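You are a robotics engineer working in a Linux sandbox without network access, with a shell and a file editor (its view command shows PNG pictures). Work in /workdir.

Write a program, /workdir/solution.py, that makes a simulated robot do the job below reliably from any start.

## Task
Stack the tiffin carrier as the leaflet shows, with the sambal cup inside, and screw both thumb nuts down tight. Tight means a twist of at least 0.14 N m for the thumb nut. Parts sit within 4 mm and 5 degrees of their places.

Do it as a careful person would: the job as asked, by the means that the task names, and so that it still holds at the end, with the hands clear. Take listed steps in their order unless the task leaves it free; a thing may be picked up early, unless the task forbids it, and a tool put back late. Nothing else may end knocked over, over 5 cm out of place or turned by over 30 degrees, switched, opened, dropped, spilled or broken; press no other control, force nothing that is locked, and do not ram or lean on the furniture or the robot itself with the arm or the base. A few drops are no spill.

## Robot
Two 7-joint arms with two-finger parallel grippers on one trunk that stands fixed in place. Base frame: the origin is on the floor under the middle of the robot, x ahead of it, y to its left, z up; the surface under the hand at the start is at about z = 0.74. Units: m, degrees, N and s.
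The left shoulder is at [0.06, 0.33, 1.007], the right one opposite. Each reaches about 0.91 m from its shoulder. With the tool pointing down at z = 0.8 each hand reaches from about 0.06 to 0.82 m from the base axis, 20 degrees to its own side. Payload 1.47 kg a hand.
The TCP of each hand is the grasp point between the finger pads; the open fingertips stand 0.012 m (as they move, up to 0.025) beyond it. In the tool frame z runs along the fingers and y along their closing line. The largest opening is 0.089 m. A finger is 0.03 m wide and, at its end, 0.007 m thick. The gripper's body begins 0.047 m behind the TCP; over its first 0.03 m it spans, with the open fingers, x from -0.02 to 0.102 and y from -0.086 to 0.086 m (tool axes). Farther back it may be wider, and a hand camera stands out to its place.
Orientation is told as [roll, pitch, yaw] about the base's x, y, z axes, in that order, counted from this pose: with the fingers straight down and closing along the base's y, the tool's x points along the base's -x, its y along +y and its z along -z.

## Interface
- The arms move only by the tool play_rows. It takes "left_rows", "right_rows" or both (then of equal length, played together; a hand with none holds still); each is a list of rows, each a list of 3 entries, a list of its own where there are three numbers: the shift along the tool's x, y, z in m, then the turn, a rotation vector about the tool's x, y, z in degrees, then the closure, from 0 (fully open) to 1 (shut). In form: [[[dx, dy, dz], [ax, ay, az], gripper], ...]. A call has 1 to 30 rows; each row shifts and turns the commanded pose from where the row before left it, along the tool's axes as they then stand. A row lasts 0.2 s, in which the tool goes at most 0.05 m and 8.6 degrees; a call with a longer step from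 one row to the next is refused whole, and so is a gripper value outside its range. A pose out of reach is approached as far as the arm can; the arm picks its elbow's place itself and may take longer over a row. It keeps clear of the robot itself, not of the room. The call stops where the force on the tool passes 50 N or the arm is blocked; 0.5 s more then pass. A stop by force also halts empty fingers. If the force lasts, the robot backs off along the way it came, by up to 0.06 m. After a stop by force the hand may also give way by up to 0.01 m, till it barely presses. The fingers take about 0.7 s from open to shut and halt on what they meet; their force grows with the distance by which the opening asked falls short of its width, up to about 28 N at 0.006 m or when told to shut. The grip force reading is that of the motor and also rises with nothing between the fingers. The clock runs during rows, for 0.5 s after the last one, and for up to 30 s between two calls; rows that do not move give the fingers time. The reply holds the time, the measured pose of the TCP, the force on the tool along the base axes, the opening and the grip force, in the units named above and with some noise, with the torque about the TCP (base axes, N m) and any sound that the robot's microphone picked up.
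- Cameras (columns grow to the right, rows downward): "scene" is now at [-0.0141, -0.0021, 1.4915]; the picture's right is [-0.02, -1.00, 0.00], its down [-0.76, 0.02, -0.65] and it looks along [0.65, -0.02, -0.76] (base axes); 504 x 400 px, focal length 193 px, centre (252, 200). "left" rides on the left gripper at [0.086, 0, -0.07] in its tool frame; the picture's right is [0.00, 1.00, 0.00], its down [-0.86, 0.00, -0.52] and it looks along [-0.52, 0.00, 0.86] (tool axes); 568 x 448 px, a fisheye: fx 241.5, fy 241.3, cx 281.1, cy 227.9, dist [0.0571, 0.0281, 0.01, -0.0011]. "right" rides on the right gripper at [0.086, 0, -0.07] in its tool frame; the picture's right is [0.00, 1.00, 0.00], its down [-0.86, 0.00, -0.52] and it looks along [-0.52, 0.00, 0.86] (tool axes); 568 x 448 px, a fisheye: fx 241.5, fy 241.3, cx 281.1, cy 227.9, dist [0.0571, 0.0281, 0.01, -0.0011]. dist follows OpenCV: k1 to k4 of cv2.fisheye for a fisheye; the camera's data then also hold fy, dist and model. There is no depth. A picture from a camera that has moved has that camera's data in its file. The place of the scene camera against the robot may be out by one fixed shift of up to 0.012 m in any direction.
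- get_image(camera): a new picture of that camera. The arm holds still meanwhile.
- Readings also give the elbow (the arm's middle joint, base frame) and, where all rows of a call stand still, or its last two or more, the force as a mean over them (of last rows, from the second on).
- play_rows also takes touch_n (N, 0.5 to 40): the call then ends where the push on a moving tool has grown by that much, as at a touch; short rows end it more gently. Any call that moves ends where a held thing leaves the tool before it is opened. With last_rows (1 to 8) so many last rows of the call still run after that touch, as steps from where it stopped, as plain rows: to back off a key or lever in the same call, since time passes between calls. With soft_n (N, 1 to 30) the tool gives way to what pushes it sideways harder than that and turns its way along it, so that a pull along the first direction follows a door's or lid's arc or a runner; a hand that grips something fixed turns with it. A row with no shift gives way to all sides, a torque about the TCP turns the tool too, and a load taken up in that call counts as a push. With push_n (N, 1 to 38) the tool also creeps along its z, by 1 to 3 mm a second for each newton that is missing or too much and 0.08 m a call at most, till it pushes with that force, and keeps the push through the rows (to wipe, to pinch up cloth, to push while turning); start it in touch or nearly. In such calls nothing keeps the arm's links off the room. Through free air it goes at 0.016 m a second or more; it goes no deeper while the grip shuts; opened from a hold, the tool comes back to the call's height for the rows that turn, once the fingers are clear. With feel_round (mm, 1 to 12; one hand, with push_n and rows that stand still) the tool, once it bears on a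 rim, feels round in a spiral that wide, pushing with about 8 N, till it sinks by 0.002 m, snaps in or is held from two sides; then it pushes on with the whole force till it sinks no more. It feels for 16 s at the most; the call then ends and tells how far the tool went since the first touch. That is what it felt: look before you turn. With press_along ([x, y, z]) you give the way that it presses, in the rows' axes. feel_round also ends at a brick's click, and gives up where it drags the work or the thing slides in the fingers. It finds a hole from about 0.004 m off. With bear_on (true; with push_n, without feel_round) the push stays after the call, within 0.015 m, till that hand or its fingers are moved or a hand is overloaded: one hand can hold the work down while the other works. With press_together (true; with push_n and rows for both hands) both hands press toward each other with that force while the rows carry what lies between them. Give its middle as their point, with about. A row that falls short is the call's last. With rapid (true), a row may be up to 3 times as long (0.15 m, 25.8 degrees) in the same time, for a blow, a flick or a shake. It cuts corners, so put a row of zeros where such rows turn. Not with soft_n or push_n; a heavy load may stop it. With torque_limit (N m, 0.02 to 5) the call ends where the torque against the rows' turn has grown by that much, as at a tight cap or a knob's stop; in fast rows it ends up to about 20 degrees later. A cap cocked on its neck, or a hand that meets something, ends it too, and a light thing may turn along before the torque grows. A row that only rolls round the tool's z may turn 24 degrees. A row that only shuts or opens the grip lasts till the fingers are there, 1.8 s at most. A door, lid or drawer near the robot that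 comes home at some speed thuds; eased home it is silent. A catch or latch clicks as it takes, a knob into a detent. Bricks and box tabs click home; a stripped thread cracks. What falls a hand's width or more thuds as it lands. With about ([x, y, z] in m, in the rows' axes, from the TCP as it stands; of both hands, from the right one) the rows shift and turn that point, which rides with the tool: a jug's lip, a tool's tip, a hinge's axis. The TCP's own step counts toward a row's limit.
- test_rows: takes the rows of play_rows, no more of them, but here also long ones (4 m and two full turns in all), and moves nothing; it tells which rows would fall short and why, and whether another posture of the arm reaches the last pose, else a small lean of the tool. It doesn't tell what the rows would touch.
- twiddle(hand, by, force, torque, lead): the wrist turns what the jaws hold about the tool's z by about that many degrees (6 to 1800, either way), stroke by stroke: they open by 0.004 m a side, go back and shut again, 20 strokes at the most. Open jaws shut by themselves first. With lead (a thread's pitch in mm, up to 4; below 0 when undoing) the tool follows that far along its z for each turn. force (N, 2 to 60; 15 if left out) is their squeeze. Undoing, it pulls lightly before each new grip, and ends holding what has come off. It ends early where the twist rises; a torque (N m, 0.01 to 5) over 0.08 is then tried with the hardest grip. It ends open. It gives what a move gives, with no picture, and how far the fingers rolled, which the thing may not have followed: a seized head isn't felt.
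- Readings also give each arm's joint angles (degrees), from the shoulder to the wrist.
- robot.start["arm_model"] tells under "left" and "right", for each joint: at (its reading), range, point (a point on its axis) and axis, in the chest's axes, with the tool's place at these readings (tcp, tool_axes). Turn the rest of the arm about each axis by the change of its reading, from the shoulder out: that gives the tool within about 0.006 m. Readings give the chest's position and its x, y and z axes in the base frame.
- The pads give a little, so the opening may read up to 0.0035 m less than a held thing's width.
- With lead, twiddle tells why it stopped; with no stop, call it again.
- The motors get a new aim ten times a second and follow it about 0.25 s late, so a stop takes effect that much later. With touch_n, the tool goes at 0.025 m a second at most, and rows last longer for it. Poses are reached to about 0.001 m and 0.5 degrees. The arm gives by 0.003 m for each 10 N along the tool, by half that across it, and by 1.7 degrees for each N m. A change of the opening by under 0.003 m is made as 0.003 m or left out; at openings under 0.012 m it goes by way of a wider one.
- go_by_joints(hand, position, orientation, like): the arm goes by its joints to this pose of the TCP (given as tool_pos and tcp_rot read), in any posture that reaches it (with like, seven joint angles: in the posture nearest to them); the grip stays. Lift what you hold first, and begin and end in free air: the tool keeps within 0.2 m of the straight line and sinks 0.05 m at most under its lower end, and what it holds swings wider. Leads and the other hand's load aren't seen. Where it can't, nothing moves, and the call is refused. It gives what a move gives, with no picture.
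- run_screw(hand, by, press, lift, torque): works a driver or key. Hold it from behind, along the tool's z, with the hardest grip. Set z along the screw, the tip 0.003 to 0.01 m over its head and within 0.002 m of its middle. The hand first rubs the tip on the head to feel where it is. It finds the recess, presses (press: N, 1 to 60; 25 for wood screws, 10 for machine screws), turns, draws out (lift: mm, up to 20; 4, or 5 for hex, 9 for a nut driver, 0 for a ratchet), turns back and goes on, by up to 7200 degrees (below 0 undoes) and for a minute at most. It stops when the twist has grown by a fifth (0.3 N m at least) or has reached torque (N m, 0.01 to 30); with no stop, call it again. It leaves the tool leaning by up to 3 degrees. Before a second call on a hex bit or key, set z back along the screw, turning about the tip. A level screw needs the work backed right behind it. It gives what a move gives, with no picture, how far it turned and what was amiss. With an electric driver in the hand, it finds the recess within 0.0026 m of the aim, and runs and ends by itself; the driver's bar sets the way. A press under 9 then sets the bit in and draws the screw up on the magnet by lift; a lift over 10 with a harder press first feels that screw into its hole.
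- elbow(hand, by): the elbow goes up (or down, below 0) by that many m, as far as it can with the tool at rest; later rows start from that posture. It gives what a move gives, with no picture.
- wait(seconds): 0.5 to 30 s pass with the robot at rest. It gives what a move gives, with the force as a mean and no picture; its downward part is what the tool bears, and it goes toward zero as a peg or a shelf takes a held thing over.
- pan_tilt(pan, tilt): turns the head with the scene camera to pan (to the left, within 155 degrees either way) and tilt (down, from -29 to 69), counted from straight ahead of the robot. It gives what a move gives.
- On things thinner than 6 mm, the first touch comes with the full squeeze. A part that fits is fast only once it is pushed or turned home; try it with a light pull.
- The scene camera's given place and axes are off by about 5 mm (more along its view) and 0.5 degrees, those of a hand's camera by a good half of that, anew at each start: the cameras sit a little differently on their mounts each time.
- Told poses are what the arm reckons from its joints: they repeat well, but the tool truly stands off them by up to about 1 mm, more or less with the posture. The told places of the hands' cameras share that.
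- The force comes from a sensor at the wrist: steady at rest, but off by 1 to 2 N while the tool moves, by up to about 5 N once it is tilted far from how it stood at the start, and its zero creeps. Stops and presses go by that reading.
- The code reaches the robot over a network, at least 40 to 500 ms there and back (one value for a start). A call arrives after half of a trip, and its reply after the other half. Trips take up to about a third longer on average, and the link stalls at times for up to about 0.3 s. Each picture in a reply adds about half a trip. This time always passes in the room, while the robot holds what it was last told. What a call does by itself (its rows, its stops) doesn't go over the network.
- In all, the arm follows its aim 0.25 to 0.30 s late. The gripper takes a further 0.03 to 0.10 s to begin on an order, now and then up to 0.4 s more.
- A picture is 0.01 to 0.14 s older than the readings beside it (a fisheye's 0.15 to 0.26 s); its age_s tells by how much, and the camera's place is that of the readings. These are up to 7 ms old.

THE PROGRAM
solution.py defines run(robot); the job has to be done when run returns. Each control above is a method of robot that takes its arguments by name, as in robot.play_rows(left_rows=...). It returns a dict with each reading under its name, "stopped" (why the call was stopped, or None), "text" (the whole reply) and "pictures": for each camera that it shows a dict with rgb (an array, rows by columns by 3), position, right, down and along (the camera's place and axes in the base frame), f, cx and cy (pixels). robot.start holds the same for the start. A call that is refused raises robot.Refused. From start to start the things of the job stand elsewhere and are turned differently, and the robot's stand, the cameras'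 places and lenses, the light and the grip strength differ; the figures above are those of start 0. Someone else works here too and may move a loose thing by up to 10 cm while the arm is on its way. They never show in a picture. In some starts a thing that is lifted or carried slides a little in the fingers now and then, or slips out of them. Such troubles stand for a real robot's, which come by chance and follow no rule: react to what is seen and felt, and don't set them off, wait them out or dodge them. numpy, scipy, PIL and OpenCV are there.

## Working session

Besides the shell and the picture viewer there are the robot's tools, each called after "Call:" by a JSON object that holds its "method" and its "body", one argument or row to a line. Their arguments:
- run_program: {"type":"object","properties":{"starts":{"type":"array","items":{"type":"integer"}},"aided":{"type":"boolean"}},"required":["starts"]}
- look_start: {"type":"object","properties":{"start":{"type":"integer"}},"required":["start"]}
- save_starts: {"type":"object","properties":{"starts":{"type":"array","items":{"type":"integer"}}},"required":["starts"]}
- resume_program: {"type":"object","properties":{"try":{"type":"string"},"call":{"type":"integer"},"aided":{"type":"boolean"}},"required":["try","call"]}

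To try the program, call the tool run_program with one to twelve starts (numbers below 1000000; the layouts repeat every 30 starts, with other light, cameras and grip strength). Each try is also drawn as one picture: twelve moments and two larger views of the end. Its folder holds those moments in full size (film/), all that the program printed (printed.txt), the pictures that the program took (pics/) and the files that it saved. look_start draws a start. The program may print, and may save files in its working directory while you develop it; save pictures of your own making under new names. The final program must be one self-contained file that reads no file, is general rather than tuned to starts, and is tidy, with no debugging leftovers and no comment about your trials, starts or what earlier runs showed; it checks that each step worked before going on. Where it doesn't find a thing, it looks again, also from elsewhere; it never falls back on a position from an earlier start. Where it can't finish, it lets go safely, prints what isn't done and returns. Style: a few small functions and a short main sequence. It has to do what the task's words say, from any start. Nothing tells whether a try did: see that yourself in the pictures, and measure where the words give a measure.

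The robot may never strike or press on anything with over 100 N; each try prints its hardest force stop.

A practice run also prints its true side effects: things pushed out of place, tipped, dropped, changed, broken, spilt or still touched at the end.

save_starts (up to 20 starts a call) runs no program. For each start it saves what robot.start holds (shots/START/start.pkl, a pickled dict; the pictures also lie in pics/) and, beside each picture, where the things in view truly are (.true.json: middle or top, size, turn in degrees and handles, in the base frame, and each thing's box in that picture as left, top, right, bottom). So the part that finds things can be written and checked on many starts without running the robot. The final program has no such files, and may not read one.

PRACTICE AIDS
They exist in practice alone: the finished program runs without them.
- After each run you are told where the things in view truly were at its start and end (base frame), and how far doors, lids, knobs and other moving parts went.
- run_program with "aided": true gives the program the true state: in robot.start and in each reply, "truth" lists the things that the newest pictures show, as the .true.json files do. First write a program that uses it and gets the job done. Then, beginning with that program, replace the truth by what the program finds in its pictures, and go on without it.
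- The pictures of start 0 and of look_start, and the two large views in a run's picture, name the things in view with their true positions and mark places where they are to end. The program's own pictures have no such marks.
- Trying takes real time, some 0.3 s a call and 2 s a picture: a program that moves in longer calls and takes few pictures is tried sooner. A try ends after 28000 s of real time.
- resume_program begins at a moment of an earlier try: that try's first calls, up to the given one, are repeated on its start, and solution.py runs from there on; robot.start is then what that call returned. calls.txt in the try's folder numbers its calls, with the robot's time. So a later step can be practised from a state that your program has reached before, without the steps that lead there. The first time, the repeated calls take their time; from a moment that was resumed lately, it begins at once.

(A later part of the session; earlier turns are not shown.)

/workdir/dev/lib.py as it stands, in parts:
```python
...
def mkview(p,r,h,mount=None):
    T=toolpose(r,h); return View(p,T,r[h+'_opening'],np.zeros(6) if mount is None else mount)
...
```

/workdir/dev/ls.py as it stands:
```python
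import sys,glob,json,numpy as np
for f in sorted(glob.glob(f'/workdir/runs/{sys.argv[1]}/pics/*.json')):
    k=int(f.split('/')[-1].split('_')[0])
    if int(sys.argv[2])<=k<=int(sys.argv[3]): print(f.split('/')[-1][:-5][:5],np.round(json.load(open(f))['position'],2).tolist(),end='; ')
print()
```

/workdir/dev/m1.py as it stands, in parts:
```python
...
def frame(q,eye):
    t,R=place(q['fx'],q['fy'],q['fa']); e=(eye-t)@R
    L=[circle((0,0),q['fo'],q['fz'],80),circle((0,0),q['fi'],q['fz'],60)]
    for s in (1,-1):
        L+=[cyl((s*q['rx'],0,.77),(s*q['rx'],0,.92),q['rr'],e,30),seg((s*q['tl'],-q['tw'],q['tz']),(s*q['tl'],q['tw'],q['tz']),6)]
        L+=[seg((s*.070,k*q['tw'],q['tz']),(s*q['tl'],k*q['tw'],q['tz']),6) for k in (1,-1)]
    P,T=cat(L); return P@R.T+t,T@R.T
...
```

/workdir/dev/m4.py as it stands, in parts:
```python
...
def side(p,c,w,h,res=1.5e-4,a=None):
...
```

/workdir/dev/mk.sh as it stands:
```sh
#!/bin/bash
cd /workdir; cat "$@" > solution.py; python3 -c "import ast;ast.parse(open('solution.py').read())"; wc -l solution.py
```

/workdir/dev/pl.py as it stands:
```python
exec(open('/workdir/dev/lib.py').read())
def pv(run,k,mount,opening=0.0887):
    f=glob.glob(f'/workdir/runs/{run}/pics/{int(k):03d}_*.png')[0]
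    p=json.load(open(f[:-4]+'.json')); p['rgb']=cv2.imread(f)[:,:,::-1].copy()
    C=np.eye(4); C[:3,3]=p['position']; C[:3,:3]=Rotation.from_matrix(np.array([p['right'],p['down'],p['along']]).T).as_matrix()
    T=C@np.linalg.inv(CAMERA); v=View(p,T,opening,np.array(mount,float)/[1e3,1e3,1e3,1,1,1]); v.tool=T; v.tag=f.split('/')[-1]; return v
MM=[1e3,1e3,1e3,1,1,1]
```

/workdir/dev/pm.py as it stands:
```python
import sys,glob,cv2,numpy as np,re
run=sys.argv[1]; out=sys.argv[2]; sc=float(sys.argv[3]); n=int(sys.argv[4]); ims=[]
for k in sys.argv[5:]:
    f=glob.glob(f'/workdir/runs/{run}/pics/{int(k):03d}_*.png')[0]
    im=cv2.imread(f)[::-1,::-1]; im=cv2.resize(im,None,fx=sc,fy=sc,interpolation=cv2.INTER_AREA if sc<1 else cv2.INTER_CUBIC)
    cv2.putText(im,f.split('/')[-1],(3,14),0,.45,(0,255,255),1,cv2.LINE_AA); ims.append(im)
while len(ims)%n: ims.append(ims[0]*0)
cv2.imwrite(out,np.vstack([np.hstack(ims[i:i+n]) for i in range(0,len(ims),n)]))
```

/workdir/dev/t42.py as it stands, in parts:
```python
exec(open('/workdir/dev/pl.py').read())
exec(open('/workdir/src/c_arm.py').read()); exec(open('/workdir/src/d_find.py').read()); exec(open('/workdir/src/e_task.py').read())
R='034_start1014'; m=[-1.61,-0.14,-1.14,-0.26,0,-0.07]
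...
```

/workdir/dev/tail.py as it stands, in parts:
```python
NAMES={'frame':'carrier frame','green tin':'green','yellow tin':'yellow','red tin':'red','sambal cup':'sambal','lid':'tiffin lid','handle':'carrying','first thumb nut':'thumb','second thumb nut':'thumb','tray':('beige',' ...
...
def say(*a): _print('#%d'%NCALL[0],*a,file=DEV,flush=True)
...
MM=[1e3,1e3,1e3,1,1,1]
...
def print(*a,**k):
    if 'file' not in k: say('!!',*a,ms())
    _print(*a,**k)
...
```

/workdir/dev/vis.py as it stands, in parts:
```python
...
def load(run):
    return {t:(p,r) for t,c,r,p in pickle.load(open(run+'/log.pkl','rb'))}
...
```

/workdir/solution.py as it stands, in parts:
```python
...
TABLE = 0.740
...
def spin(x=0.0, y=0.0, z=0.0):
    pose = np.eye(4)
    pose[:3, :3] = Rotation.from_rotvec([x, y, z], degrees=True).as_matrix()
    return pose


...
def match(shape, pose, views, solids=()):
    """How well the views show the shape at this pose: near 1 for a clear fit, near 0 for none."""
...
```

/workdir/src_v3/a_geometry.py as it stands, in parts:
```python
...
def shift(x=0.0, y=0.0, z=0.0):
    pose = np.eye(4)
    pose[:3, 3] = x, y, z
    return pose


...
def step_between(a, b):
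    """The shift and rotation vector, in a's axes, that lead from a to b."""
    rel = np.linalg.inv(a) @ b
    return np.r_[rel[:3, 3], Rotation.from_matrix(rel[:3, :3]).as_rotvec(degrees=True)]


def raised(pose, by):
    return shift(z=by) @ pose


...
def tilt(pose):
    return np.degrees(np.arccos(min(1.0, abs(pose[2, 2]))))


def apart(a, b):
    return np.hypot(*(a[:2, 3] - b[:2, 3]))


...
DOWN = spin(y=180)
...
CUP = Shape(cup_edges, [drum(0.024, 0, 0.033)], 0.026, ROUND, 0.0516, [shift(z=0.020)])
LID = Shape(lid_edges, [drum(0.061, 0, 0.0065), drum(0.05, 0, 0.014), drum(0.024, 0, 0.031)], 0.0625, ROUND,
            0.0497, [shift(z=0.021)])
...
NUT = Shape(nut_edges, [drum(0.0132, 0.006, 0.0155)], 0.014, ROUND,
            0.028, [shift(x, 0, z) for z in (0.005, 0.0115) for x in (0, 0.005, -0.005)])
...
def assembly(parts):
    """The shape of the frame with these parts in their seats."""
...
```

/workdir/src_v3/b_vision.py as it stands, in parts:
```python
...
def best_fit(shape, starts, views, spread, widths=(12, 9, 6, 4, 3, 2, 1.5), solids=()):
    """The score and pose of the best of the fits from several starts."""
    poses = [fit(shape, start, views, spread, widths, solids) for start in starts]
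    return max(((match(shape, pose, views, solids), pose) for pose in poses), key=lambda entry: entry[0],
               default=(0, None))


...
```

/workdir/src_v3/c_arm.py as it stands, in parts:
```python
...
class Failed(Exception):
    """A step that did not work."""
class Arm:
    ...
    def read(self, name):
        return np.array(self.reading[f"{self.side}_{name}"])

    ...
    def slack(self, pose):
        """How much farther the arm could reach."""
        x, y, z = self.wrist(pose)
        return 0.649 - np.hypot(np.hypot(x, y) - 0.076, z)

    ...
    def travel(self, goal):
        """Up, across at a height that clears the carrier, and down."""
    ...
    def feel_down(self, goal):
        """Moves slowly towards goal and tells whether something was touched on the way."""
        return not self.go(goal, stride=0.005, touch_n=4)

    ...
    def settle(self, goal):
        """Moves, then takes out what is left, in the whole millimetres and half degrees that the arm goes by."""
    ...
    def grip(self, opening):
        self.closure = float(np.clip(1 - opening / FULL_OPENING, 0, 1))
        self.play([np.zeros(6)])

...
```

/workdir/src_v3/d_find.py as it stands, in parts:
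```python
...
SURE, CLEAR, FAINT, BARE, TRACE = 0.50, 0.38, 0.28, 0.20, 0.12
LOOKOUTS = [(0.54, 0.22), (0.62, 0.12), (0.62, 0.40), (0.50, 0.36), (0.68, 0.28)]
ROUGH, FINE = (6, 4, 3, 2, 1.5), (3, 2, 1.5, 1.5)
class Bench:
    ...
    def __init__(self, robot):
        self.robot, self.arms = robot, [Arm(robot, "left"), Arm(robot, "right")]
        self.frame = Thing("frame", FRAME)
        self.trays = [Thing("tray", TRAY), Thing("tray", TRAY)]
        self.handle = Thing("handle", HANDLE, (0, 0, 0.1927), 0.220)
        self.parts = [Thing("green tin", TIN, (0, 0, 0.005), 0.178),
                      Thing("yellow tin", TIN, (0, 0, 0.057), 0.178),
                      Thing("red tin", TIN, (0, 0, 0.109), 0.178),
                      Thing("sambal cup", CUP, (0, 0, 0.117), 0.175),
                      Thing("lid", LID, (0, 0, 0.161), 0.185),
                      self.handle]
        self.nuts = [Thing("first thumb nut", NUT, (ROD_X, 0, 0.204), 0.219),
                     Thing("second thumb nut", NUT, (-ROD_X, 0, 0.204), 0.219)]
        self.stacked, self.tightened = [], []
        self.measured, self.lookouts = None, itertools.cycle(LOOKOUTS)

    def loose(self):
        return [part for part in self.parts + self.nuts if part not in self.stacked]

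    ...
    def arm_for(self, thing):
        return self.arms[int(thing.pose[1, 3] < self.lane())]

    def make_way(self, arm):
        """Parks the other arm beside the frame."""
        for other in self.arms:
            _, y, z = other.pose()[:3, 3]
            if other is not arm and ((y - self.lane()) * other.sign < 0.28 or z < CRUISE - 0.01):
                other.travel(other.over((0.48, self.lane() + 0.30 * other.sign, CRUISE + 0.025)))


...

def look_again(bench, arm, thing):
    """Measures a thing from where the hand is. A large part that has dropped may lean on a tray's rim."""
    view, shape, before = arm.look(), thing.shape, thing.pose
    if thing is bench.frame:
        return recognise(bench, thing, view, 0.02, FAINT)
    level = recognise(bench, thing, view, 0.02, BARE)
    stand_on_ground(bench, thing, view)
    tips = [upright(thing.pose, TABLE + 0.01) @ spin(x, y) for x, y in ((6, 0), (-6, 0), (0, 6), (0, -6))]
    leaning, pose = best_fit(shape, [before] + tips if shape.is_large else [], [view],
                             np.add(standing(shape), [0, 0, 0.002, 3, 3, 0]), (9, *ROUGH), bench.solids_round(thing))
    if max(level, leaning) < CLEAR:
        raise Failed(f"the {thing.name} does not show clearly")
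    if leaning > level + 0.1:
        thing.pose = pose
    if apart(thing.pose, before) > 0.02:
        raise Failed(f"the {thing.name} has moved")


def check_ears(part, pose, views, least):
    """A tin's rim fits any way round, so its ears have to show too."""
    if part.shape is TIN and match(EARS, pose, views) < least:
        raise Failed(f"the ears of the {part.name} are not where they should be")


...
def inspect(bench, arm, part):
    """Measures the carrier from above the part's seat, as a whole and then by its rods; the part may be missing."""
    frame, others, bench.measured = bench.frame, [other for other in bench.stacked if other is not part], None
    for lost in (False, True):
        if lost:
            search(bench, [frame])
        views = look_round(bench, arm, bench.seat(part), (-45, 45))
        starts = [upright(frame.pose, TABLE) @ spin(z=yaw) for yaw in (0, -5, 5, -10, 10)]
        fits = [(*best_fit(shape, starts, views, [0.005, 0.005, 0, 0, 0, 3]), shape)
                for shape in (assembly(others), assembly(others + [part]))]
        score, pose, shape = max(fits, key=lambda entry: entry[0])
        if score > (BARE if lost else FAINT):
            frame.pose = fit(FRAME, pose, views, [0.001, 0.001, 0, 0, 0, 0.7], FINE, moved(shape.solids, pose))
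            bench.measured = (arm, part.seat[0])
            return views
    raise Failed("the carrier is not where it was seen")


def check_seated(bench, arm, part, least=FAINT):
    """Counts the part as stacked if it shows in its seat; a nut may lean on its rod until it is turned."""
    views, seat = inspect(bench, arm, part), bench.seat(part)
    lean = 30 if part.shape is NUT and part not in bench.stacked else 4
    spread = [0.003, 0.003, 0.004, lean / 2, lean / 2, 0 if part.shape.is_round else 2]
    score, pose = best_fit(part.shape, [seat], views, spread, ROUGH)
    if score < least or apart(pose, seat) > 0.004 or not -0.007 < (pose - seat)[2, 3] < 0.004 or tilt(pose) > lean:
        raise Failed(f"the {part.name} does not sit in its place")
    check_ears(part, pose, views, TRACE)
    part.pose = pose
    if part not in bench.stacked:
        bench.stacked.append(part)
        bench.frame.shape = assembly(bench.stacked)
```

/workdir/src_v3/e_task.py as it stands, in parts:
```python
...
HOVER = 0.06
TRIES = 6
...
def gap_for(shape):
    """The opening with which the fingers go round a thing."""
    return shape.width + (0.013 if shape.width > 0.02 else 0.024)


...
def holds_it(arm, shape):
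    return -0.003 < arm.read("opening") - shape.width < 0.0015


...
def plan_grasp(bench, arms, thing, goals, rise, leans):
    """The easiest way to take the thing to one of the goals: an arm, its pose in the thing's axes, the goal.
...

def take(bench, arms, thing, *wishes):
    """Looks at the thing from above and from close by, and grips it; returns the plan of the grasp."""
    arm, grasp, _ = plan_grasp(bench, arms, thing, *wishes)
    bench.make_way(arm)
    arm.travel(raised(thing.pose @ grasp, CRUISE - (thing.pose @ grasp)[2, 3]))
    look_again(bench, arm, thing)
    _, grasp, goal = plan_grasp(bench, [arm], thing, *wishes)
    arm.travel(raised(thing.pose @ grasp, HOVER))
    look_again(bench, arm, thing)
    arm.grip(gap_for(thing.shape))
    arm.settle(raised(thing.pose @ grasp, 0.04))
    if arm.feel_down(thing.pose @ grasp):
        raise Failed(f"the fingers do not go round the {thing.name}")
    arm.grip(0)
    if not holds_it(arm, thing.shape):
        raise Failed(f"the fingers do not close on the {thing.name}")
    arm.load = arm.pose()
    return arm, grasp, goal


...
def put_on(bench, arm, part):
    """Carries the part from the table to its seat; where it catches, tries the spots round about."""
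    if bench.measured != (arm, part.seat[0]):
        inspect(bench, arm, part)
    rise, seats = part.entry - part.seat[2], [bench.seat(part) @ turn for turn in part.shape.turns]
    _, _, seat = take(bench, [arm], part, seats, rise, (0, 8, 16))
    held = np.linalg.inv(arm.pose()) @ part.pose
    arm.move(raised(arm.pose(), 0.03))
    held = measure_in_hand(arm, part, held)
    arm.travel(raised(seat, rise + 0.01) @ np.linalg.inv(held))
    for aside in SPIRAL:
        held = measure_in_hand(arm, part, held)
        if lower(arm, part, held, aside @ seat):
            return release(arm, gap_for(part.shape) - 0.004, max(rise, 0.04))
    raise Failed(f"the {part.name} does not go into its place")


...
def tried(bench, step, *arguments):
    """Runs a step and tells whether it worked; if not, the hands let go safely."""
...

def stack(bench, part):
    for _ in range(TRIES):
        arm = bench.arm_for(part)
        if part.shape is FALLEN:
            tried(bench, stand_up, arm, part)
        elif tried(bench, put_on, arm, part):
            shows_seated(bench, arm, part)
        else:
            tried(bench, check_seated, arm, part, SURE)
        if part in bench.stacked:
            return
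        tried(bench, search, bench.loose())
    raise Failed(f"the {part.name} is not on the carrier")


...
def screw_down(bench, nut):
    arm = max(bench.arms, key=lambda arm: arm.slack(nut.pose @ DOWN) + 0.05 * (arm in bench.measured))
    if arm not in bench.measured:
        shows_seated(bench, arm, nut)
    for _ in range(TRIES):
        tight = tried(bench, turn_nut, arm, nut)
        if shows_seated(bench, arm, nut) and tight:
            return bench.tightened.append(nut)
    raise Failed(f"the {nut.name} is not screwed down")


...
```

View /tmp/a.png

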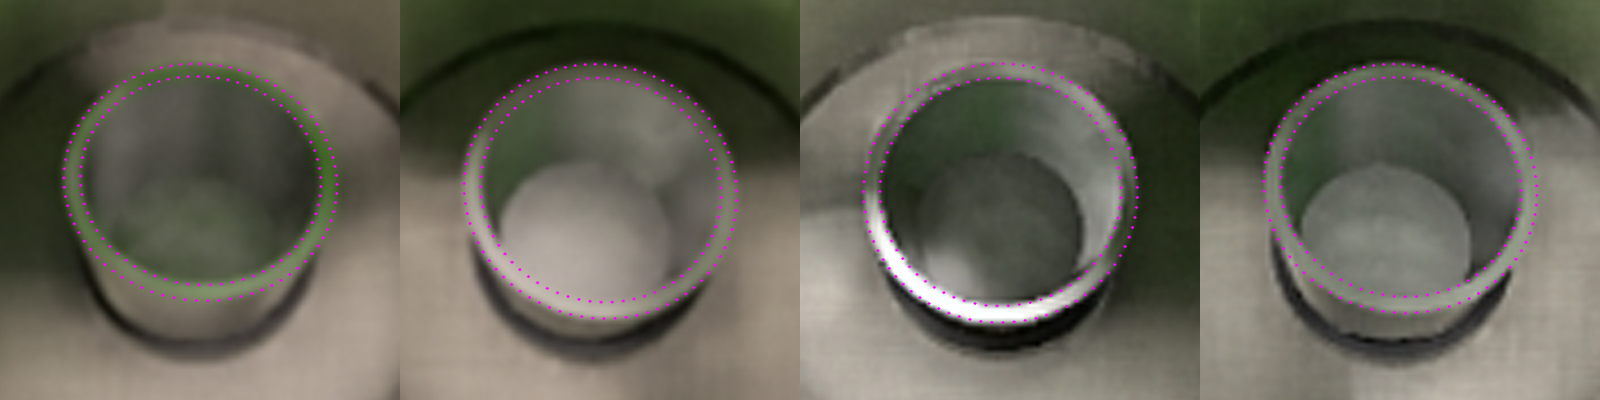

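```bash
cd /workdir; python - <<'E'
def sub(f,a,b):
    s=open(f).read(); assert s.count(a)==1,(f,a,s.count(a)); open(f,'w').write(s.replace(a,b))
sub('src/d_find.py','''        self.measured, self.lookouts = None, itertools.cycle(LOOKOUTS)
''','''        self.measured, self.awry, self.lookouts = None, None, itertools.cycle(LOOKOUTS)
''')
sub('src/d_find.py','''    def make_way(self, arm):
''','''    def arm_at(self, pose):
        """The arm for work on the carrier: the one that measured it last, unless the other reaches much better."""
        return max(self.arms, key=lambda arm: arm.slack(pose @ DOWN) + 0.05 * (arm in self.measured))

    def make_way(self, arm):
''')
s=open('src/d_find.py').read()
s=s[:s.index('def check_seated')]+'''def check_seated(bench, arm, part, least=FAINT):
    """Counts the part as stacked if it shows in its seat; a nut may lean on its rod until it is turned.
    The pose of a round part that shows there but sits awry is noted, as it can be lifted out again."""
    bench.awry = None
    views, seat = inspect(bench, arm, part), bench.seat(part)
    lean = 30 if part.shape is NUT and part not in bench.stacked else 4
    spread = [0.003, 0.003, 0.004, lean / 2, lean / 2, 0 if part.shape.is_round else 2]
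    score, pose = best_fit(part.shape, [seat], views, spread, ROUGH)
    if score < least:
        raise Failed(f"the {part.name} does not show in its place")
    check_ears(part, pose, views, TRACE)
    level = tilt(pose) < (3 if part.shape is CUP else lean)
    if not (level and apart(pose, seat) < 0.004 and -0.007 < (pose - seat)[2, 3] < 0.004):
        bench.awry = pose if part.shape.is_round and score > CLEAR else None
        raise Failed(f"the {part.name} sits awry")
    part.pose = pose
    if part not in bench.stacked:
        bench.stacked.append(part)
        bench.frame.shape = assembly(bench.stacked)
'''
open('src/d_find.py','w').write(s)
f='src/e_task.py'
sub(f,'''def take(bench, arms, thing, *wishes):''','''def seize(arm, thing, grasp):
    """From just above the thing, lowers the fingers round it and shuts them."""
    arm.grip(gap_for(thing.shape))
    arm.settle(raised(thing.pose @ grasp, 0.04))
    if arm.feel_down(thing.pose @ grasp):
        raise Failed(f"the fingers do not go round the {thing.name}")
    arm.grip(0)
    if not holds_it(arm, thing.shape):
        raise Failed(f"the fingers do not close on the {thing.name}")
    arm.load = arm.pose()


def take(bench, arms, thing, *wishes):''')
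sub(f,'''    look_again(bench, arm, thing)
    arm.grip(gap_for(thing.shape))
    arm.settle(raised(thing.pose @ grasp, 0.04))
    if arm.feel_down(thing.pose @ grasp):
        raise Failed(f"the fingers do not go round the {thing.name}")
    arm.grip(0)
    if not holds_it(arm, thing.shape):
        raise Failed(f"the fingers do not close on the {thing.name}")
    arm.load = arm.pose()
    return arm, grasp, goal
''','''    look_again(bench, arm, thing)
    seize(arm, thing, grasp)
    return arm, grasp, goal


def take_back(bench, arms, part, *wishes):
    """Grips a part that sits awry on the carrier; returns the plan of the grasp."""
    part.pose = bench.awry
    arm, grasp, goal = plan_grasp(bench, arms, part, *wishes)
    bench.make_way(arm)
    arm.travel(raised(part.pose @ grasp, HOVER))
    seize(arm, part, grasp)
    return arm, grasp, goal
''')
sub(f,'''    """Carries the part from the table to its seat; where it catches, tries the spots round about."""''','''    """Carries the part to its seat; where it catches, tries the spots round about."""''')
sub(f,'''    _, _, seat = take(bench, [arm], part, seats, rise, (0, 8, 16))
''','''    _, _, seat = (take if bench.awry is None else take_back)(bench, [arm], part, seats, rise, (0, 8, 16))
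''')
sub(f,'''def stack(bench, part):
    for _ in range(TRIES):
        arm = bench.arm_for(part)
''','''def stack(bench, part):
    bench.awry = None
    for _ in range(TRIES):
        arm = bench.arm_for(part) if bench.awry is None else bench.arm_at(bench.seat(part))
''')
sub(f,'''        tried(bench, search, bench.loose())
    raise''','''        if bench.awry is None:
            tried(bench, search, bench.loose())
    raise''')
sub(f,'''    arm = max(bench.arms, key=lambda arm: arm.slack(nut.pose @ DOWN) + 0.05 * (arm in bench.measured))
''','''    arm = bench.arm_at(nut.pose)
''')
E
cat > dev/awry.py <<'E'

DONE=set(); _lower=lower
def lower(arm,part,held,seat):
    if part.shape in (CUP,LID) and part.name not in DONE:
        DONE.add(part.name); a=np.random.default_rng().uniform(0,6.28); r=0.0035 if part.shape is CUP else 0.006
        _lower(arm,part,held,shift(r*np.cos(a),r*np.sin(a))@seat); arm.feel_down(raised(arm.pose(),-0.08)); say('INJECT',part.name,(step_between(seat,arm.pose()@held)*MM).round(1)); return True
    return _lower(arm,part,held,seat)
_cs=check_seated
def check_seated(b,a,p,*x):
    try: _cs(b,a,p,*x)
    finally:
        if b.awry is not None: say(' awry',(step_between(b.seat(p),b.awry)*MM).round(1))
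        say('   truth',[(t['centre'],t['foot_top_z']) for t in b.robot.truth if t['name'].startswith(NAMES[p.name])])
def assemble(bench):
    tried(bench,prepare)
    for part in bench.parts[:5]: stack(bench,part)
E
dev/mk.sh src/*.py dev/harness.py dev/awry.py dev/tail.py
```

```text
1263 solution.py
```

Call:
{"method": "run_program", "body": {
  "starts": [1063,1060,1069],
  "aided": true
}}

```text
start 1063: the program ran to its end; ended at 472 s after 302 calls; force stops 0; side effects: none; picture: runs/048_start1063/film.png
truly, at the start (base frame, m): carrier frame middle [0.668, -0.008, 0.847], turned -86.0 degrees; green tiffin tin middle [0.71, -0.363, 0.773], turned -3.0 degrees; yellow tiffin tin middle [0.708, 0.34, 0.773], turned 3.0 degrees; red tiffin tin middle [0.715, 0.19, 0.773], turned 3.0 degrees; sambal cup middle [0.592, 0.26, 0.761], turned -177.0 degrees; tiffin lid middle [0.743, -0.222, 0.76], turned 177.0 degrees; carrying handle middle [0.59, -0.268, 0.769], turned -93.0 degrees; thumb nut middle [0.578, 0.344, 0.752], turned -177.0 degrees; thumb nut middle [0.586, 0.174, 0.752], turned -177.0 degrees; beige tray middle [0.677, 0.264, 0.747], turned -87.0 degrees
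truly, at the end (base frame, m): carrier frame middle [0.588, 0.008, 0.847], turned -114.0 degrees; green tiffin tin middle [0.589, 0.007, 0.774], turned 66.0 degrees; yellow tiffin tin middle [0.589, 0.008, 0.826], turned 66.0 degrees; red tiffin tin middle [0.588, 0.007, 0.878], turned -114.0 degrees; tiffin lid middle [0.588, 0.008, 0.917], turned -173.0 degrees; carrying handle middle [0.59, -0.268, 0.769], turned -93.0 degrees; thumb nut middle [0.578, 0.344, 0.752], turned -177.0 degrees; thumb nut middle [0.586, 0.174, 0.752], turned -177.0 degrees; beige tray middle [0.677, 0.264, 0.747], turned -87.0 degrees; cream tray middle [0.684, -0.293, 0.747], turned -93.0 degrees; hall door lever middle [0.189, 0.622, 1.021], turned to -0.0 degrees (shut 0.0, open 40.0)
truly, parts that move: hall door lever turns from 0 (shut) to 40 (open) degrees: -0 at the start, -0 to -0 on the way, -0 at the end
Trouble: the lid sits awry
Trouble: the lid sits awry
Not done: put on the handle, put on the first thumb nut, put on the second thumb nut, tighten the first thumb nut, tighten the second thumb nut

start 1060: the program ran to its end; ended at 451 s after 265 calls; force stops 0; side effects: none; picture: runs/048_start1060/film.png
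truly, at the start (base frame, m): carrier frame middle [0.67, 0.019, 0.847], turned 180.0 degrees; green tiffin tin middle [0.666, -0.317, 0.773], turned -5.0 degrees; yellow tiffin tin middle [0.649, 0.384, 0.773], turned 2.0 degrees; red tiffin tin middle [0.654, 0.234, 0.773], turned 2.0 degrees; sambal cup middle [0.531, 0.305, 0.761], turned -178.0 degrees; tiffin lid middle [0.703, -0.176, 0.76], turned 175.0 degrees; carrying handle middle [0.549, -0.219, 0.769], turned -95.0 degrees; thumb nut middle [0.519, 0.39, 0.752], turned -178.0 degrees; thumb nut middle [0.524, 0.22, 0.752], turned -178.0 degrees; beige tray middle [0.616, 0.308, 0.747], turned -88.0 degrees; cream tray middle [0.642, -0.247, 0.747], turned -95.0 degrees
truly, at the end (base frame, m): carrier frame middle [0.557, 0.053, 0.847], turned -178.0 degrees; green tiffin tin middle [0.558, 0.053, 0.774], turned 2.0 degrees; yellow tiffin tin middle [0.558, 0.054, 0.826], turned 2.0 degrees; red tiffin tin middle [0.557, 0.054, 0.878], turned 2.0 degrees; sambal cup middle [0.557, 0.054, 0.874], turned 157.0 degrees; tiffin lid middle [0.56, 0.049, 0.92], turned -178.0 degrees; carrying handle middle [0.549, -0.219, 0.769], turned -95.0 degrees; thumb nut middle [0.519, 0.39, 0.752], turned -178.0 degrees; thumb nut middle [0.524, 0.22, 0.752], turned -178.0 degrees; beige tray middle [0.616, 0.308, 0.747], turned -88.0 degrees; cream tray middle [0.642, -0.247, 0.747], turned -95.0 degrees
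Not done: put on the handle, put on the first thumb nut, put on the second thumb nut, tighten the first thumb nut, tighten the second thumb nut

start 1069: the program ran to its end; ended at 1433 s after 505 calls; force stops 0; side effects: none; picture: runs/048_start1069/film.png
truly, at the start (base frame, m): carrier frame middle [0.595, 0.015, 0.847], turned -98.0 degrees; green tiffin tin middle [0.61, -0.318, 0.773], turned 0.0 degrees; yellow tiffin tin middle [0.606, 0.384, 0.773], turned 1.0 degrees; red tiffin tin middle [0.609, 0.234, 0.773], turned 1.0 degrees; sambal cup middle [0.488, 0.307, 0.761], turned -179.0 degrees; tiffin lid middle [0.635, -0.175, 0.76], turned 180.0 degrees; carrying handle middle [0.485, -0.23, 0.769], turned -90.0 degrees; thumb nut middle [0.476, 0.392, 0.752], turned -179.0 degrees; thumb nut middle [0.479, 0.222, 0.752], turned -179.0 degrees; beige tray middle [0.573, 0.309, 0.747], turned -89.0 degrees; cream tray middle [0.58, -0.25, 0.747], turned -90.0 degrees
truly, at the end (base frame, m): carrier frame middle [0.595, 0.016, 0.847], turned -98.0 degrees; green tiffin tin middle [0.595, 0.017, 0.774], turned 82.0 degrees; yellow tiffin tin middle [0.594, 0.016, 0.826], turned 82.0 degrees; red tiffin tin middle [0.594, 0.017, 0.878], turned 82.0 degrees; tiffin lid middle [0.597, 0.022, 0.92], turned 173.0 degrees; carrying handle middle [0.485, -0.23, 0.769], turned -90.0 degrees; thumb nut middle [0.476, 0.392, 0.752], turned -179.0 degrees; thumb nut middle [0.479, 0.222, 0.752], turned -179.0 degrees; beige tray middle [0.573, 0.309, 0.747], turned -89.0 degrees; cream tray middle [0.58, -0.25, 0.747], turned -90.0 degrees
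Trouble: the lid does not show in its place
Trouble: the lid does not show in its place
Trouble: the lid is not where it was seen
Trouble: the lid does not show in its place
Trouble: the lid is not where it was seen
Trouble: the lid does not show in its place
Trouble: the lid is not where it was seen
Trouble: the lid does not show in its place
Trouble: the lid is not where it was seen
Trouble: the lid does not show in its place
Trouble: the lid is not where it was seen
Trouble: the lid does not show in its place
Trouble: the lid is not on the carrier
Not done: put on the lid, put on the handle, put on the first thumb nut, put on the second thumb nut, tighten the first thumb nut, tighten the second thumb nut
```

```bash
cd /workdir; for r in runs/048_*; do echo == $r; awk '/seated red/{p=1} p{print}' $r/dev.txt | grep -v "hue\|found\|inspect\| see \|took" | cut -c1-130; done
```

```text
== runs/048_start1060
#177 seated red tin [ 1.1 -0.1 -1.   0.1  0.2 -0.2] [0.68] t 316.5
#193  inhand 34hand [-0.8 -0.9 -0.6 -0.1  0.1 -0. ] err(-0.7 -0.8 -0.1 y0.0) [0.77]
#198  inhand 35hand [ 0.1 -2.   1.1 -3.2 -0.2  0. ] err(-1.5 -1.2 0.8 y0.0) [0.76]
#206 INJECT sambal cup [-1.1  2.1  2.7 -0.1  0.1  0.1]
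#206  lower True [-1.1  2.1  2.7 -0.1  0.1  0.1] [ 0.2 -1.7  0.2]
#217    truth [([0.557, 0.054, 0.874], [0.857, 0.891])]
#217 seated sambal cup [-0.1  0.8 -0.3 -0.9  0.1 -0. ] [0.78] t 373.1
#241  inhand 42hand [-0.1 -0.2 -0.9 -0.   0.  -0. ] err(0.0 -1.1 -1.3 y0.0) [0.53]
#246  inhand 43hand [ 0.1  0.  -0.   0.1  0.1  0. ] err(-0.1 -1.0 -0.5 y0.0) [0.53]
#253 INJECT lid [ 4.  -4.8  4.5  0.3 -0.   0.2]
#253  lower True [ 4.  -4.8  4.5  0.3 -0.   0.2] [0.1 0.4 0.5]
#264    truth [([0.56, 0.049, 0.92], [0.896, 0.943])]
#264 seated lid [ 3.1 -2.3  1.9  1.8 -1.9 -0. ] [0.38] t 444.5
#265 !! Not done: put on the handle, put on the first thumb nut, put on the second thumb nut, tighten the first thumb nut, tighten
== runs/048_start1063
#177 seated red tin [-0.2 -0.3 -1.8  0.3 -0.2  0.1] [0.69] t 300.3
#193  inhand 34hand [-0.6  0.6 -1.   0.2  0.2 -0. ] err(-0.9 -0.4 -1.4 y0.0) [0.77]
#198  inhand 35hand [-0.4 -0.  -0.2 -0.   0.2  0. ] err(-1.0 0.8 -1.8 y0.0) [0.77]
#204 INJECT sambal cup [ 1.9 -0.2  1.7  0.   0.1  0.1]
#204  lower True [ 1.9 -0.2  1.7  0.   0.1  0.1] [-0.3  2.5  0.6]
#215    truth [([0.588, 0.007, 0.874], [0.857, 0.891])]
#215 seated sambal cup [-0.9 -0.1 -1.1  0.6  0.1  0. ] [0.77] t 348.6
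#238  inhand 42hand [-0.4  0.4 -0.3 -0.1 -0.   0. ] err(-0.1 0.3 -0.9 y0.0) [0.63]
#243  inhand 43hand [ 0.2  0.   0.1  0.   0.1 -0. ] err(-0.3 -0.3 -0.1 y0.0) [0.57]
#251 INJECT lid [-2.4 -5.3  5.2 -0.4  0.1  0.1]
#251  lower True [-2.4 -5.3  5.2 -0.4  0.1  0.1] [0.2 0.4 0.9]
#262  awry [-3.2 -3.2  2.  -2.2 -2.   0. ]
#262    truth [([0.588, 0.002, 0.92], [0.897, 0.942])]
#262 !! Trouble: the lid sits awry [0.43]
#270  awry [-5.3 -2.6  0.9 -0.7  0.7  0. ]
#270    truth [([0.588, 0.002, 0.92], [0.897, 0.942])]
#270 !! Trouble: the lid sits awry [0.52]
#281  inhand 48hand [-0.8 -0.6  0.8 -0.6  2.3 -0. ] err(-1.0 -0.9 3.7 y0.0) [0.66]
#286  inhand 49hand [ 0.1  0.   0.  -0.1  0.3  0. ] err(-0.9 -0.5 -0.5 y0.0) [0.63]
#290  lower True [ 0.  -0.5 -1.7 -0.2  0.1  0.3] [-0.1  0.2  0.6]
#301    truth [([0.588, 0.008, 0.917], [0.901, 0.933])]
#301 seated lid [-0.3 -0.1 -2.1  0.2 -0.2  0. ] [0.59] t 465.9
#302 !! Not done: put on the handle, put on the first thumb nut, put on the second thumb nut, tighten the first thumb nut, tighten
== runs/048_start1069
#152 seated red tin [-0.  -0.3 -1.1  0.3 -0.1 -0.3] [0.64] t 351.8
#168  inhand 32hand [-0.2  0.4 -0.6  0.2  0.  -0. ] err(-0.2 0.1 -0.6 y0.0) [0.74]
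#173  inhand 33hand [-0.4  0.  -0.3 -0.   0.2  0. ] err(-0.8 0.7 -1.0 y0.0) [0.76]
#179 INJECT sambal cup [-1.4  2.   2.5  0.1 -0.2  0.2]
#179  lower True [-1.4  2.   2.5  0.1 -0.2  0.2] [ 0.1 -2.7  0.3]
#190    truth [([0.596, 0.017, 0.874], [0.857, 0.891])]
#190 seated sambal cup [ 1.  -0.5 -0.1  0.2  0.4 -0. ] [0.77] t 421.9
#213  inhand 40hand [-0.1 -0.5 -0.2 -0.1  0.1 -0. ] err(-0.4 -0.2 -0.7 y0.0) [0.58]
#218  inhand 41hand [ 0.1  0.2  0.1  0.  -0.1 -0. ] err(-0.9 0.0 0.2 y0.0) [0.4]
#225 INJECT lid [ 1.1  5.2  2.4 -0.1 -0.1 -0.1]
#225  lower True [ 1.1  5.2  2.4 -0.1 -0.1 -0.1] [-0.1 -0.7  1. ]
#236    truth [([0.597, 0.022, 0.92], [0.896, 0.943])]
#236 !! Trouble: the lid does not show in its place [0.27]
#244    truth [([0.597, 0.022, 0.92], [0.896, 0.943])]
#244 !! Trouble: the lid does not show in its place [0.16]
#281 !! Trouble: the lid is not where it was seen [0.0]
#288    truth [([0.597, 0.022, 0.92], [0.896, 0.943])]
#288 !! Trouble: the lid does not show in its place [0.19]
#325 !! Trouble: the lid is not where it was seen [0.0]
#332    truth [([0.597, 0.022, 0.92], [0.896, 0.943])]
#332 !! Trouble: the lid does not show in its place [0.18]
#369 !! Trouble: the lid is not where it was seen [0.0]
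#376    truth [([0.597, 0.022, 0.92], [0.896, 0.943])]
#376 !! Trouble: the lid does not show in its place [0.2]
#413 !! Trouble: the lid is not where it was seen [0.0]
#420    truth [([0.597, 0.022, 0.92], [0.896, 0.943])]
#420 !! Trouble: the lid does not show in its place [0.18]
#463 !! Trouble: the lid is not where it was seen [0.0]
#470    truth [([0.597, 0.022, 0.92], [0.896, 0.943])]
#470 !! Trouble: the lid does not show in its place [0.32]
#504 !! Trouble: the lid is not on the carrier []
#505 !! Not done: put on the lid, put on the handle, put on the first thumb nut, put on the second thumb nut, tighten the first th
```

```bash
cd /workdir; python - <<'E'
def sub(f,a,b):
    s=open(f).read(); assert s.count(a)==1,(f,a,s.count(a)); open(f,'w').write(s.replace(a,b))
sub('src/d_find.py','''def check_seated(''','''def fit_in_seat(shape, seat, views, lean):
    """The score and pose of a part near its seat, where the cup and the lid may ride up on one side."""
    spread = [0.003, 0.003, 0.004, lean / 2, lean / 2, 0 if shape.is_round else 2]
    rides = [seat @ spin(z=yaw) @ shift(0.005, 0, 0.003) @ spin(y=-6) @ spin(z=-yaw) for yaw in range(0, 360, 45)]
    level = best_fit(shape, [seat], views, spread, ROUGH)
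    riding = best_fit(shape, rides if shape in (CUP, LID) else [], views, spread, ROUGH)
    return riding if riding[0] > max(level[0] + 0.1, CLEAR) else level


def check_seated(''')
sub('src/d_find.py','''    spread = [0.003, 0.003, 0.004, lean / 2, lean / 2, 0 if part.shape.is_round else 2]
    score, pose = best_fit(part.shape, [seat], views, spread, ROUGH)
''','''    score, pose = fit_in_seat(part.shape, seat, views, lean)
''')
E
dev/mk.sh src/*.py; cat > dev/t59.py <<'E'
exec(open('/workdir/dev/pl.py').read()); import re
for f in 'c_arm','d_find': exec(open(f'/workdir/src/{f}.py').read())
for run in sys.argv[1:]:
    R={}
    with open(run+'/log.pkl','rb') as f:
        while True:
            try: t,c,r,p,m,tr,n=pickle.load(f)
            except EOFError: break
            R[t]=(p,r,c,m)
    n=0
    for l in open(run+'/dev.txt'):
        m=re.match(r'#\d+ +inspect (\d+)insp \w+ \((\S+) (\S+) \S+ y(\S+)',l)
        if m: k=int(m.group(1)); F=shift(float(m.group(2))/1e3,float(m.group(3))/1e3,TABLE)@spin(z=float(m.group(4)))
        m=re.match(r'#\d+ (?:seated|!! Trouble: the) (sambal|lid)(?! is)',l)
        if m and n<4:
            n+=1; sh,z=(CUP,.117) if m.group(1)=='sambal' else (LID,.161); vs=[mkview(*R[f'{j}insp']) for j in (k-1,k)]; seat=F@shift(z=z)
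            a=best_fit(sh,[seat],vs,[.003,.003,.004,2,2,0],ROUGH)[0]; s,p=fit_in_seat(sh,seat,vs,4)
            print(run[-13:],m.group(1),'%.2f -> %.2f'%(a,s),(step_between(seat,p)*MM).round(1),flush=True)
E
export OMP_NUM_THREADS=1 OPENBLAS_NUM_THREADS=1; (timeout 70 python dev/t59.py runs/048_* runs/045_* > /tmp/o0.txt & timeout 70 python dev/t59.py runs/031_* > /tmp/o1.txt; wait); cat /tmp/o0.txt; awk '{print $3==$5?"same":"CHANGED " $0}' /tmp/o1.txt | sort | uniq -c; awk 'length>120' solution.py | wc -l
```

```text
1179 solution.py
048_start1060 sambal 0.79 -> 0.79 [-0.1  0.8 -0.3 -0.9  0.1 -0. ]
048_start1060 lid 0.38 -> 0.54 [ 3.1 -5.6  1.6 -5.3 -2.   0.1]
048_start1063 sambal 0.76 -> 0.76 [-0.9 -0.1 -1.1  0.5  0.1 -0. ]
048_start1063 lid 0.26 -> 0.58 [-6.4 -3.1  2.5 -1.7  4.   0.1]
048_start1063 lid 0.51 -> 0.51 [-5.2 -2.6  0.8 -0.7  0.6 -0. ]
048_start1063 lid 0.59 -> 0.59 [-0.3 -0.  -2.1  0.2 -0.2  0. ]
048_start1069 sambal 0.77 -> 0.77 [ 1.  -0.5 -0.1  0.3  0.3 -0. ]
048_start1069 lid 0.26 -> 0.54 [ 6.4 -1.5  2.1 -1.4 -1.1 -0. ]
048_start1069 lid 0.17 -> 0.17 [ 2.1 -0.4 -1.6 -0.8 -2.1 -0. ]
048_start1069 lid 0.19 -> 0.19 [ 1.9 -0.4 -1.  -0.8 -2.8  0. ]
045_start1028 sambal 0.68 -> 0.68 [ 0.2 -0.8 -1.2 -0.2  0.8  0. ]
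045_start1028 lid 0.56 -> 0.56 [ 0.7  0.3 -1.6  0.   0.3  0. ]
045_start1036 sambal 0.77 -> 0.77 [ 0.  -0.9 -0.5  0.4  0.3 -0. ]
045_start1036 lid 0.65 -> 0.65 [ 0.3 -0.6 -0.7  0.1  0.1 -0. ]
045_start1044 sambal 0.68 -> 0.68 [-0.7 -2.2  1.9 -2.   3.  -0. ]
045_start1044 lid 0.63 -> 0.63 [ 0.1  0.3 -1.  -0.1  0.1 -0. ]
045_start1045 sambal 0.84 -> 0.84 [-0.6  0.1 -0.6  0.  -0.5 -0. ]
045_start1045 lid 0.56 -> 0.56 [-1.3 -1.3 -1.7  0.2  0.3 -0. ]
     24 same
0
```

```bash
cd /workdir; python - <<'E'
def sub(f,a,b):
    s=open(f).read(); assert s.count(a)==1,(f,a,s.count(a)); open(f,'w').write(s.replace(a,b))
f='src/d_find.py'
sub(f,'''    bench.awry = None
    views, seat''','''    views, seat''')
sub(f,'''        bench.awry = pose if part.shape.is_round and score > CLEAR else None
''','''        if part.shape.is_round and score > CLEAR:
            bench.awry = pose
''')
sub(f,'''= None, None, itertools.cycle(LOOKOUTS)''','''= (), None, itertools.cycle(LOOKOUTS)''')
sub(f,'''if other is not part], None''','''if other is not part], ()''')
sub('src/e_task.py','''    part.pose = bench.awry
''','''    part.pose, bench.awry = bench.awry, None
''')
E
dev/mk.sh src/*.py; cp solution.py dev/final_v4.py; rm -rf src_v4; cp -r src src_v4; awk 'length>120' solution.py | wc -l; python -c "import solution"; grep -n "measured\|awry\|open(\|truth" solution.py
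```

```text
1179 solution.py
0
4:It is measured again in the fingers and then lowered on to its place by touch.
637:        self.measured, self.awry, self.lookouts = (), None, itertools.cycle(LOOKOUTS)
664:        """The arm for work on the carrier: the one that measured it last, unless the other reaches much better."""
665:        return max(self.arms, key=lambda arm: arm.slack(pose @ DOWN) + 0.05 * (arm in self.measured))
822:    bench.measured = (arm, 0)
827:    frame, others, bench.measured = bench.frame, [other for other in bench.stacked if other is not part], ()
838:            bench.measured = (arm, part.seat[0])
854:    The pose of a round part that shows there but sits awry is noted, as it can be lifted out again."""
864:            bench.awry = pose
865:        raise Failed(f"the {part.name} sits awry")
955:    """Grips a part that sits awry on the carrier; returns the plan of the grasp."""
956:    part.pose, bench.awry = bench.awry, None
1016:    if bench.measured != (arm, part.seat[0]):
1019:    _, _, seat = (take if bench.awry is None else take_back)(bench, [arm], part, seats, rise, (0, 8, 16))
1061:    bench.awry = None
1063:        arm = bench.arm_for(part) if bench.awry is None else bench.arm_at(bench.seat(part))
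1072:        if bench.awry is None:
1109:    if arm not in bench.measured:
```

Call:
{"method": "run_program", "body": {
  "starts": [1072,1073,1074,1075],
  "aided": false
}}

```text
start 1072: the program ran to its end; ended at 1196 s after 500 calls; force stops 0; side effects: none; picture: runs/049_start1072/film.png
truly, at the start (base frame, m): carrier frame middle [0.646, 0.014, 0.847], turned -22.0 degrees; green tiffin tin middle [0.667, -0.32, 0.773], turned 0.0 degrees; yellow tiffin tin middle [0.661, 0.391, 0.773], turned 5.0 degrees; red tiffin tin middle [0.674, 0.242, 0.773], turned 5.0 degrees; sambal cup middle [0.548, 0.306, 0.761], turned -175.0 degrees; tiffin lid middle [0.692, -0.177, 0.76], turned 180.0 degrees; carrying handle middle [0.542, -0.232, 0.769], turned -90.0 degrees; thumb nut middle [0.531, 0.39, 0.752], turned -175.0 degrees; thumb nut middle [0.546, 0.22, 0.752], turned -175.0 degrees; beige tray middle [0.633, 0.314, 0.747], turned -85.0 degrees; cream tray middle [0.637, -0.252, 0.747], turned -90.0 degrees; hall door lever middle [0.139, 0.672, 1.021], turned to -0.0 degrees (shut 0.0, open 40.0)
truly, at the end (base frame, m): carrier frame middle [0.554, 0.057, 0.847], turned -19.0 degrees; green tiffin tin middle [0.554, 0.058, 0.774], turned -19.0 degrees; yellow tiffin tin middle [0.553, 0.056, 0.826], turned -19.0 degrees; red tiffin tin middle [0.555, 0.056, 0.878], turned -19.0 degrees; tiffin lid middle [0.555, 0.057, 0.917], turned -169.0 degrees; carrying handle middle [0.554, 0.055, 0.958], turned 161.0 degrees; thumb nut middle [0.628, 0.031, 0.946], turned 161.0 degrees; thumb nut middle [0.48, 0.083, 0.946], turned 164.0 degrees; cream tray middle [0.637, -0.252, 0.747], turned -90.0 degrees; beige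 tray middle [0.633, 0.314, 0.747], turned -85.0 degrees
truly, parts that move: hall door lever turns from 0 (shut) to 40 (open) degrees: -0 at the start, -0 to -0 on the way, -0 at the end
The carrier is stacked and both thumb nuts are tight.

start 1073: the program ran to its end; ended at 961 s after 439 calls; force stops 0; side effects: none; picture: runs/049_start1073/film.png
truly, at the start (base frame, m): carrier frame middle [0.673, 0.013, 0.847], turned 176.0 degrees; green tiffin tin middle [0.693, -0.319, 0.773], turned 2.0 degrees; yellow tiffin tin middle [0.664, 0.383, 0.773], turned 4.0 degrees; red tiffin tin middle [0.673, 0.233, 0.773], turned 4.0 degrees; sambal cup middle [0.549, 0.3, 0.761], turned -176.0 degrees; tiffin lid middle [0.713, -0.175, 0.76], turned -178.0 degrees; carrying handle middle [0.565, -0.236, 0.769], turned -88.0 degrees; thumb nut middle [0.533, 0.385, 0.752], turned -176.0 degrees; thumb nut middle [0.544, 0.215, 0.752], turned -176.0 degrees; cream tray middle [0.661, -0.252, 0.747], turned -88.0 degrees; beige tray middle [0.634, 0.306, 0.747], turned -86.0 degrees
truly, at the end (base frame, m): carrier frame middle [0.565, 0.067, 0.847], turned 179.0 degrees; green tiffin tin middle [0.565, 0.068, 0.774], turned -1.0 degrees; yellow tiffin tin middle [0.565, 0.068, 0.826], turned -1.0 degrees; red tiffin tin middle [0.566, 0.067, 0.878], turned -1.0 degrees; tiffin lid middle [0.566, 0.068, 0.917], turned -150.0 degrees; carrying handle middle [0.566, 0.067, 0.958], turned 179.0 degrees; thumb nut middle [0.643, 0.066, 0.946], turned 150.0 degrees; thumb nut middle [0.487, 0.068, 0.946], turned 63.0 degrees; beige tray middle [0.634, 0.306, 0.747], turned -86.0 degrees; cream tray middle [0.661, -0.252, 0.747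], turned -88.0 degrees
The carrier is stacked and both thumb nuts are tight.

start 1074: the program ran to its end; ended at 1137 s after 446 calls; force stops 0; side effects: none; picture: runs/049_start1074/film.png
truly, at the start (base frame, m): carrier frame middle [0.634, 0.068, 0.847], turned 98.0 degrees; green tiffin tin middle [0.672, -0.272, 0.773], turned 0.0 degrees; yellow tiffin tin middle [0.665, 0.445, 0.773], turned 0.0 degrees; red tiffin tin middle [0.665, 0.295, 0.773], turned 0.0 degrees; sambal cup middle [0.545, 0.37, 0.761], turned 180.0 degrees; tiffin lid middle [0.697, -0.129, 0.76], turned -180.0 degrees; carrying handle middle [0.553, -0.243, 0.769], turned 87.0 degrees; thumb nut middle [0.579, 0.539, 0.748], turned 39.0 degrees; thumb nut middle [0.533, 0.243, 0.752], turned -98.0 degrees; beige tray middle [0.63, 0.37, 0.747], turned -90.0 degrees; cream tray middle [0.642, -0.204, 0.747], turned -90.0 degrees
truly, at the end (base frame, m): carrier frame middle [0.571, 0.065, 0.847], turned 99.0 degrees; green tiffin tin middle [0.572, 0.066, 0.774], turned 99.0 degrees; yellow tiffin tin middle [0.571, 0.064, 0.826], turned -82.0 degrees; red tiffin tin middle [0.571, 0.064, 0.878], turned -81.0 degrees; tiffin lid middle [0.571, 0.064, 0.917], turned 155.0 degrees; carrying handle middle [0.571, 0.064, 0.958], turned 99.0 degrees; thumb nut middle [0.583, -0.012, 0.946], turned -101.0 degrees; thumb nut middle [0.559, 0.142, 0.946], turned 114.0 degrees; beige tray middle [0.63, 0.37, 0.747], turned -90.0 degrees; cream tray middle [0.642, -0.204, 0.747], turned -90.0 degrees
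The carrier is stacked and both thumb nuts are tight.

start 1075: the program ran to its end; ended at 1551 s after 865 calls; force stops 0; side effects: none; picture: runs/049_start1075/film.png
truly, at the start (base frame, m): carrier frame middle [0.607, -0.005, 0.847], turned 161.0 degrees; green tiffin tin middle [0.66, -0.368, 0.773], turned 0.0 degrees; yellow tiffin tin middle [0.67, 0.348, 0.773], turned 2.0 degrees; red tiffin tin middle [0.674, 0.198, 0.773], turned 2.0 degrees; sambal cup middle [0.552, 0.269, 0.761], turned -178.0 degrees; tiffin lid middle [0.685, -0.225, 0.76], turned 180.0 degrees; carrying handle middle [0.535, -0.28, 0.769], turned -90.0 degrees; thumb nut middle [0.54, 0.354, 0.752], turned -178.0 degrees; thumb nut middle [0.531, 0.147, 0.752], turned -175.0 degrees; cream tray middle [0.63, -0.3, 0.747], turned -90.0 degrees; beige tray middle [0.637, 0.272, 0.747], turned -88.0 degrees
truly, at the end (base frame, m): carrier frame middle [0.532, 0.031, 0.847], turned 160.0 degrees; green tiffin tin middle [0.532, 0.03, 0.774], turned -20.0 degrees; yellow tiffin tin middle [0.533, 0.03, 0.826], turned -20.0 degrees; red tiffin tin middle [0.533, 0.03, 0.878], turned -20.0 degrees; tiffin lid middle [0.534, 0.029, 0.917], turned -170.0 degrees; carrying handle middle [0.533, 0.03, 0.958], turned 160.0 degrees; thumb nut middle [0.459, 0.058, 0.946], turned 130.0 degrees; thumb nut middle [0.53, 0.136, 0.752], turned -163.0 degrees; cream tray middle [0.63, -0.3, 0.747], turned -90.0 degrees; beige tray middle [0.637, 0.272, 0.747], turned -88.0 degrees
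truly, parts that move: hall door lever turns from 0 (shut) to 40 (open) degrees: -0 at the start, -0 to -0 on the way, -0 at the end
Trouble: the red tin is not where it was seen
Trouble: the red tin does not show in its place
Trouble: stopped in row 5 (right hand): the held thing left the tool; the commanded pose is now the measured one
Trouble: the handle does not show in its place
Trouble: the handle does not sit right in the fingers
Trouble: the handle does not show in its place
Trouble: the first thumb nut does not go into its place
Trouble: the first thumb nut does not show in its place
Trouble: the fingers do not go round the second thumb nut
Trouble: the second thumb nut does not show in its place
Trouble: the fingers do not go round the second thumb nut
Trouble: the second thumb nut does not show in its place
Trouble: the fingers do not go round the second thumb nut
Trouble: the second thumb nut does not show in its place
Trouble: the fingers do not go round the second thumb nut
Trouble: the second thumb nut does not show in its place
Trouble: the fingers do not go round the second thumb nut
Trouble: the second thumb nut does not show in its place
Trouble: the fingers do not go round the second thumb nut
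Trouble: the second thumb nut does not show in its place
Trouble: the second thumb nut is not on the carrier
Not done: put on the second thumb nut, tighten the second thumb nut
```

```bash
cd /workdir; uptime; ps -eo pcpu,etime,args --sort=-pcpu | head -4 | cut -c1-120; for r in runs/049_*; do echo $r $(stat -c %y $r/film.png | cut -c12-19) $(stat -c %y $r/pics/000_left.png | cut -c12-19); done; python dev/ls.py 049_start1075 660 900 | tr ';' '\n' | grep " 0\.9" | tr '\n' ';'; K=$(python dev/ls.py 049_start1075 660 900 | tr ';' '\n' | grep ", 0\.9[0-9]*\]" | sed 's/_.*//' | tail -6 | tr -d ' ' | tr '\n' ' '); timeout 30 python dev/pm.py 049_start1075 /tmp/b.png 1 3 $K
```

```text
 01:29:21 up 22:52,  0 users,  load average: 0.14, 0.17, 0.20
%CPU     ELAPSED COMMAND
 0.3       58:26 [kdamond.0]
 0.2    22:52:28 /process_api --firecracker-init --addr 0.0.0.0:2024 --max-ws-buffer-size 32768 --block-local-connection
runs/049_start1072 00:00:00 00:00:00
runs/049_start1073 00:00:00 00:00:00
runs/049_start1074 00:00:00 00:00:00
runs/049_start1075 00:00:00 00:00:00
 718_l [0.53, 0.22, 0.91]; 763_l [0.53, 0.22, 0.91]; 794_l [0.53, 0.22, 0.91]; 824_l [0.53, 0.22, 0.91]; 868_l [0.53, 0.22, 0.91]; 900_l [0.53, 0.22, 0.91];
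```

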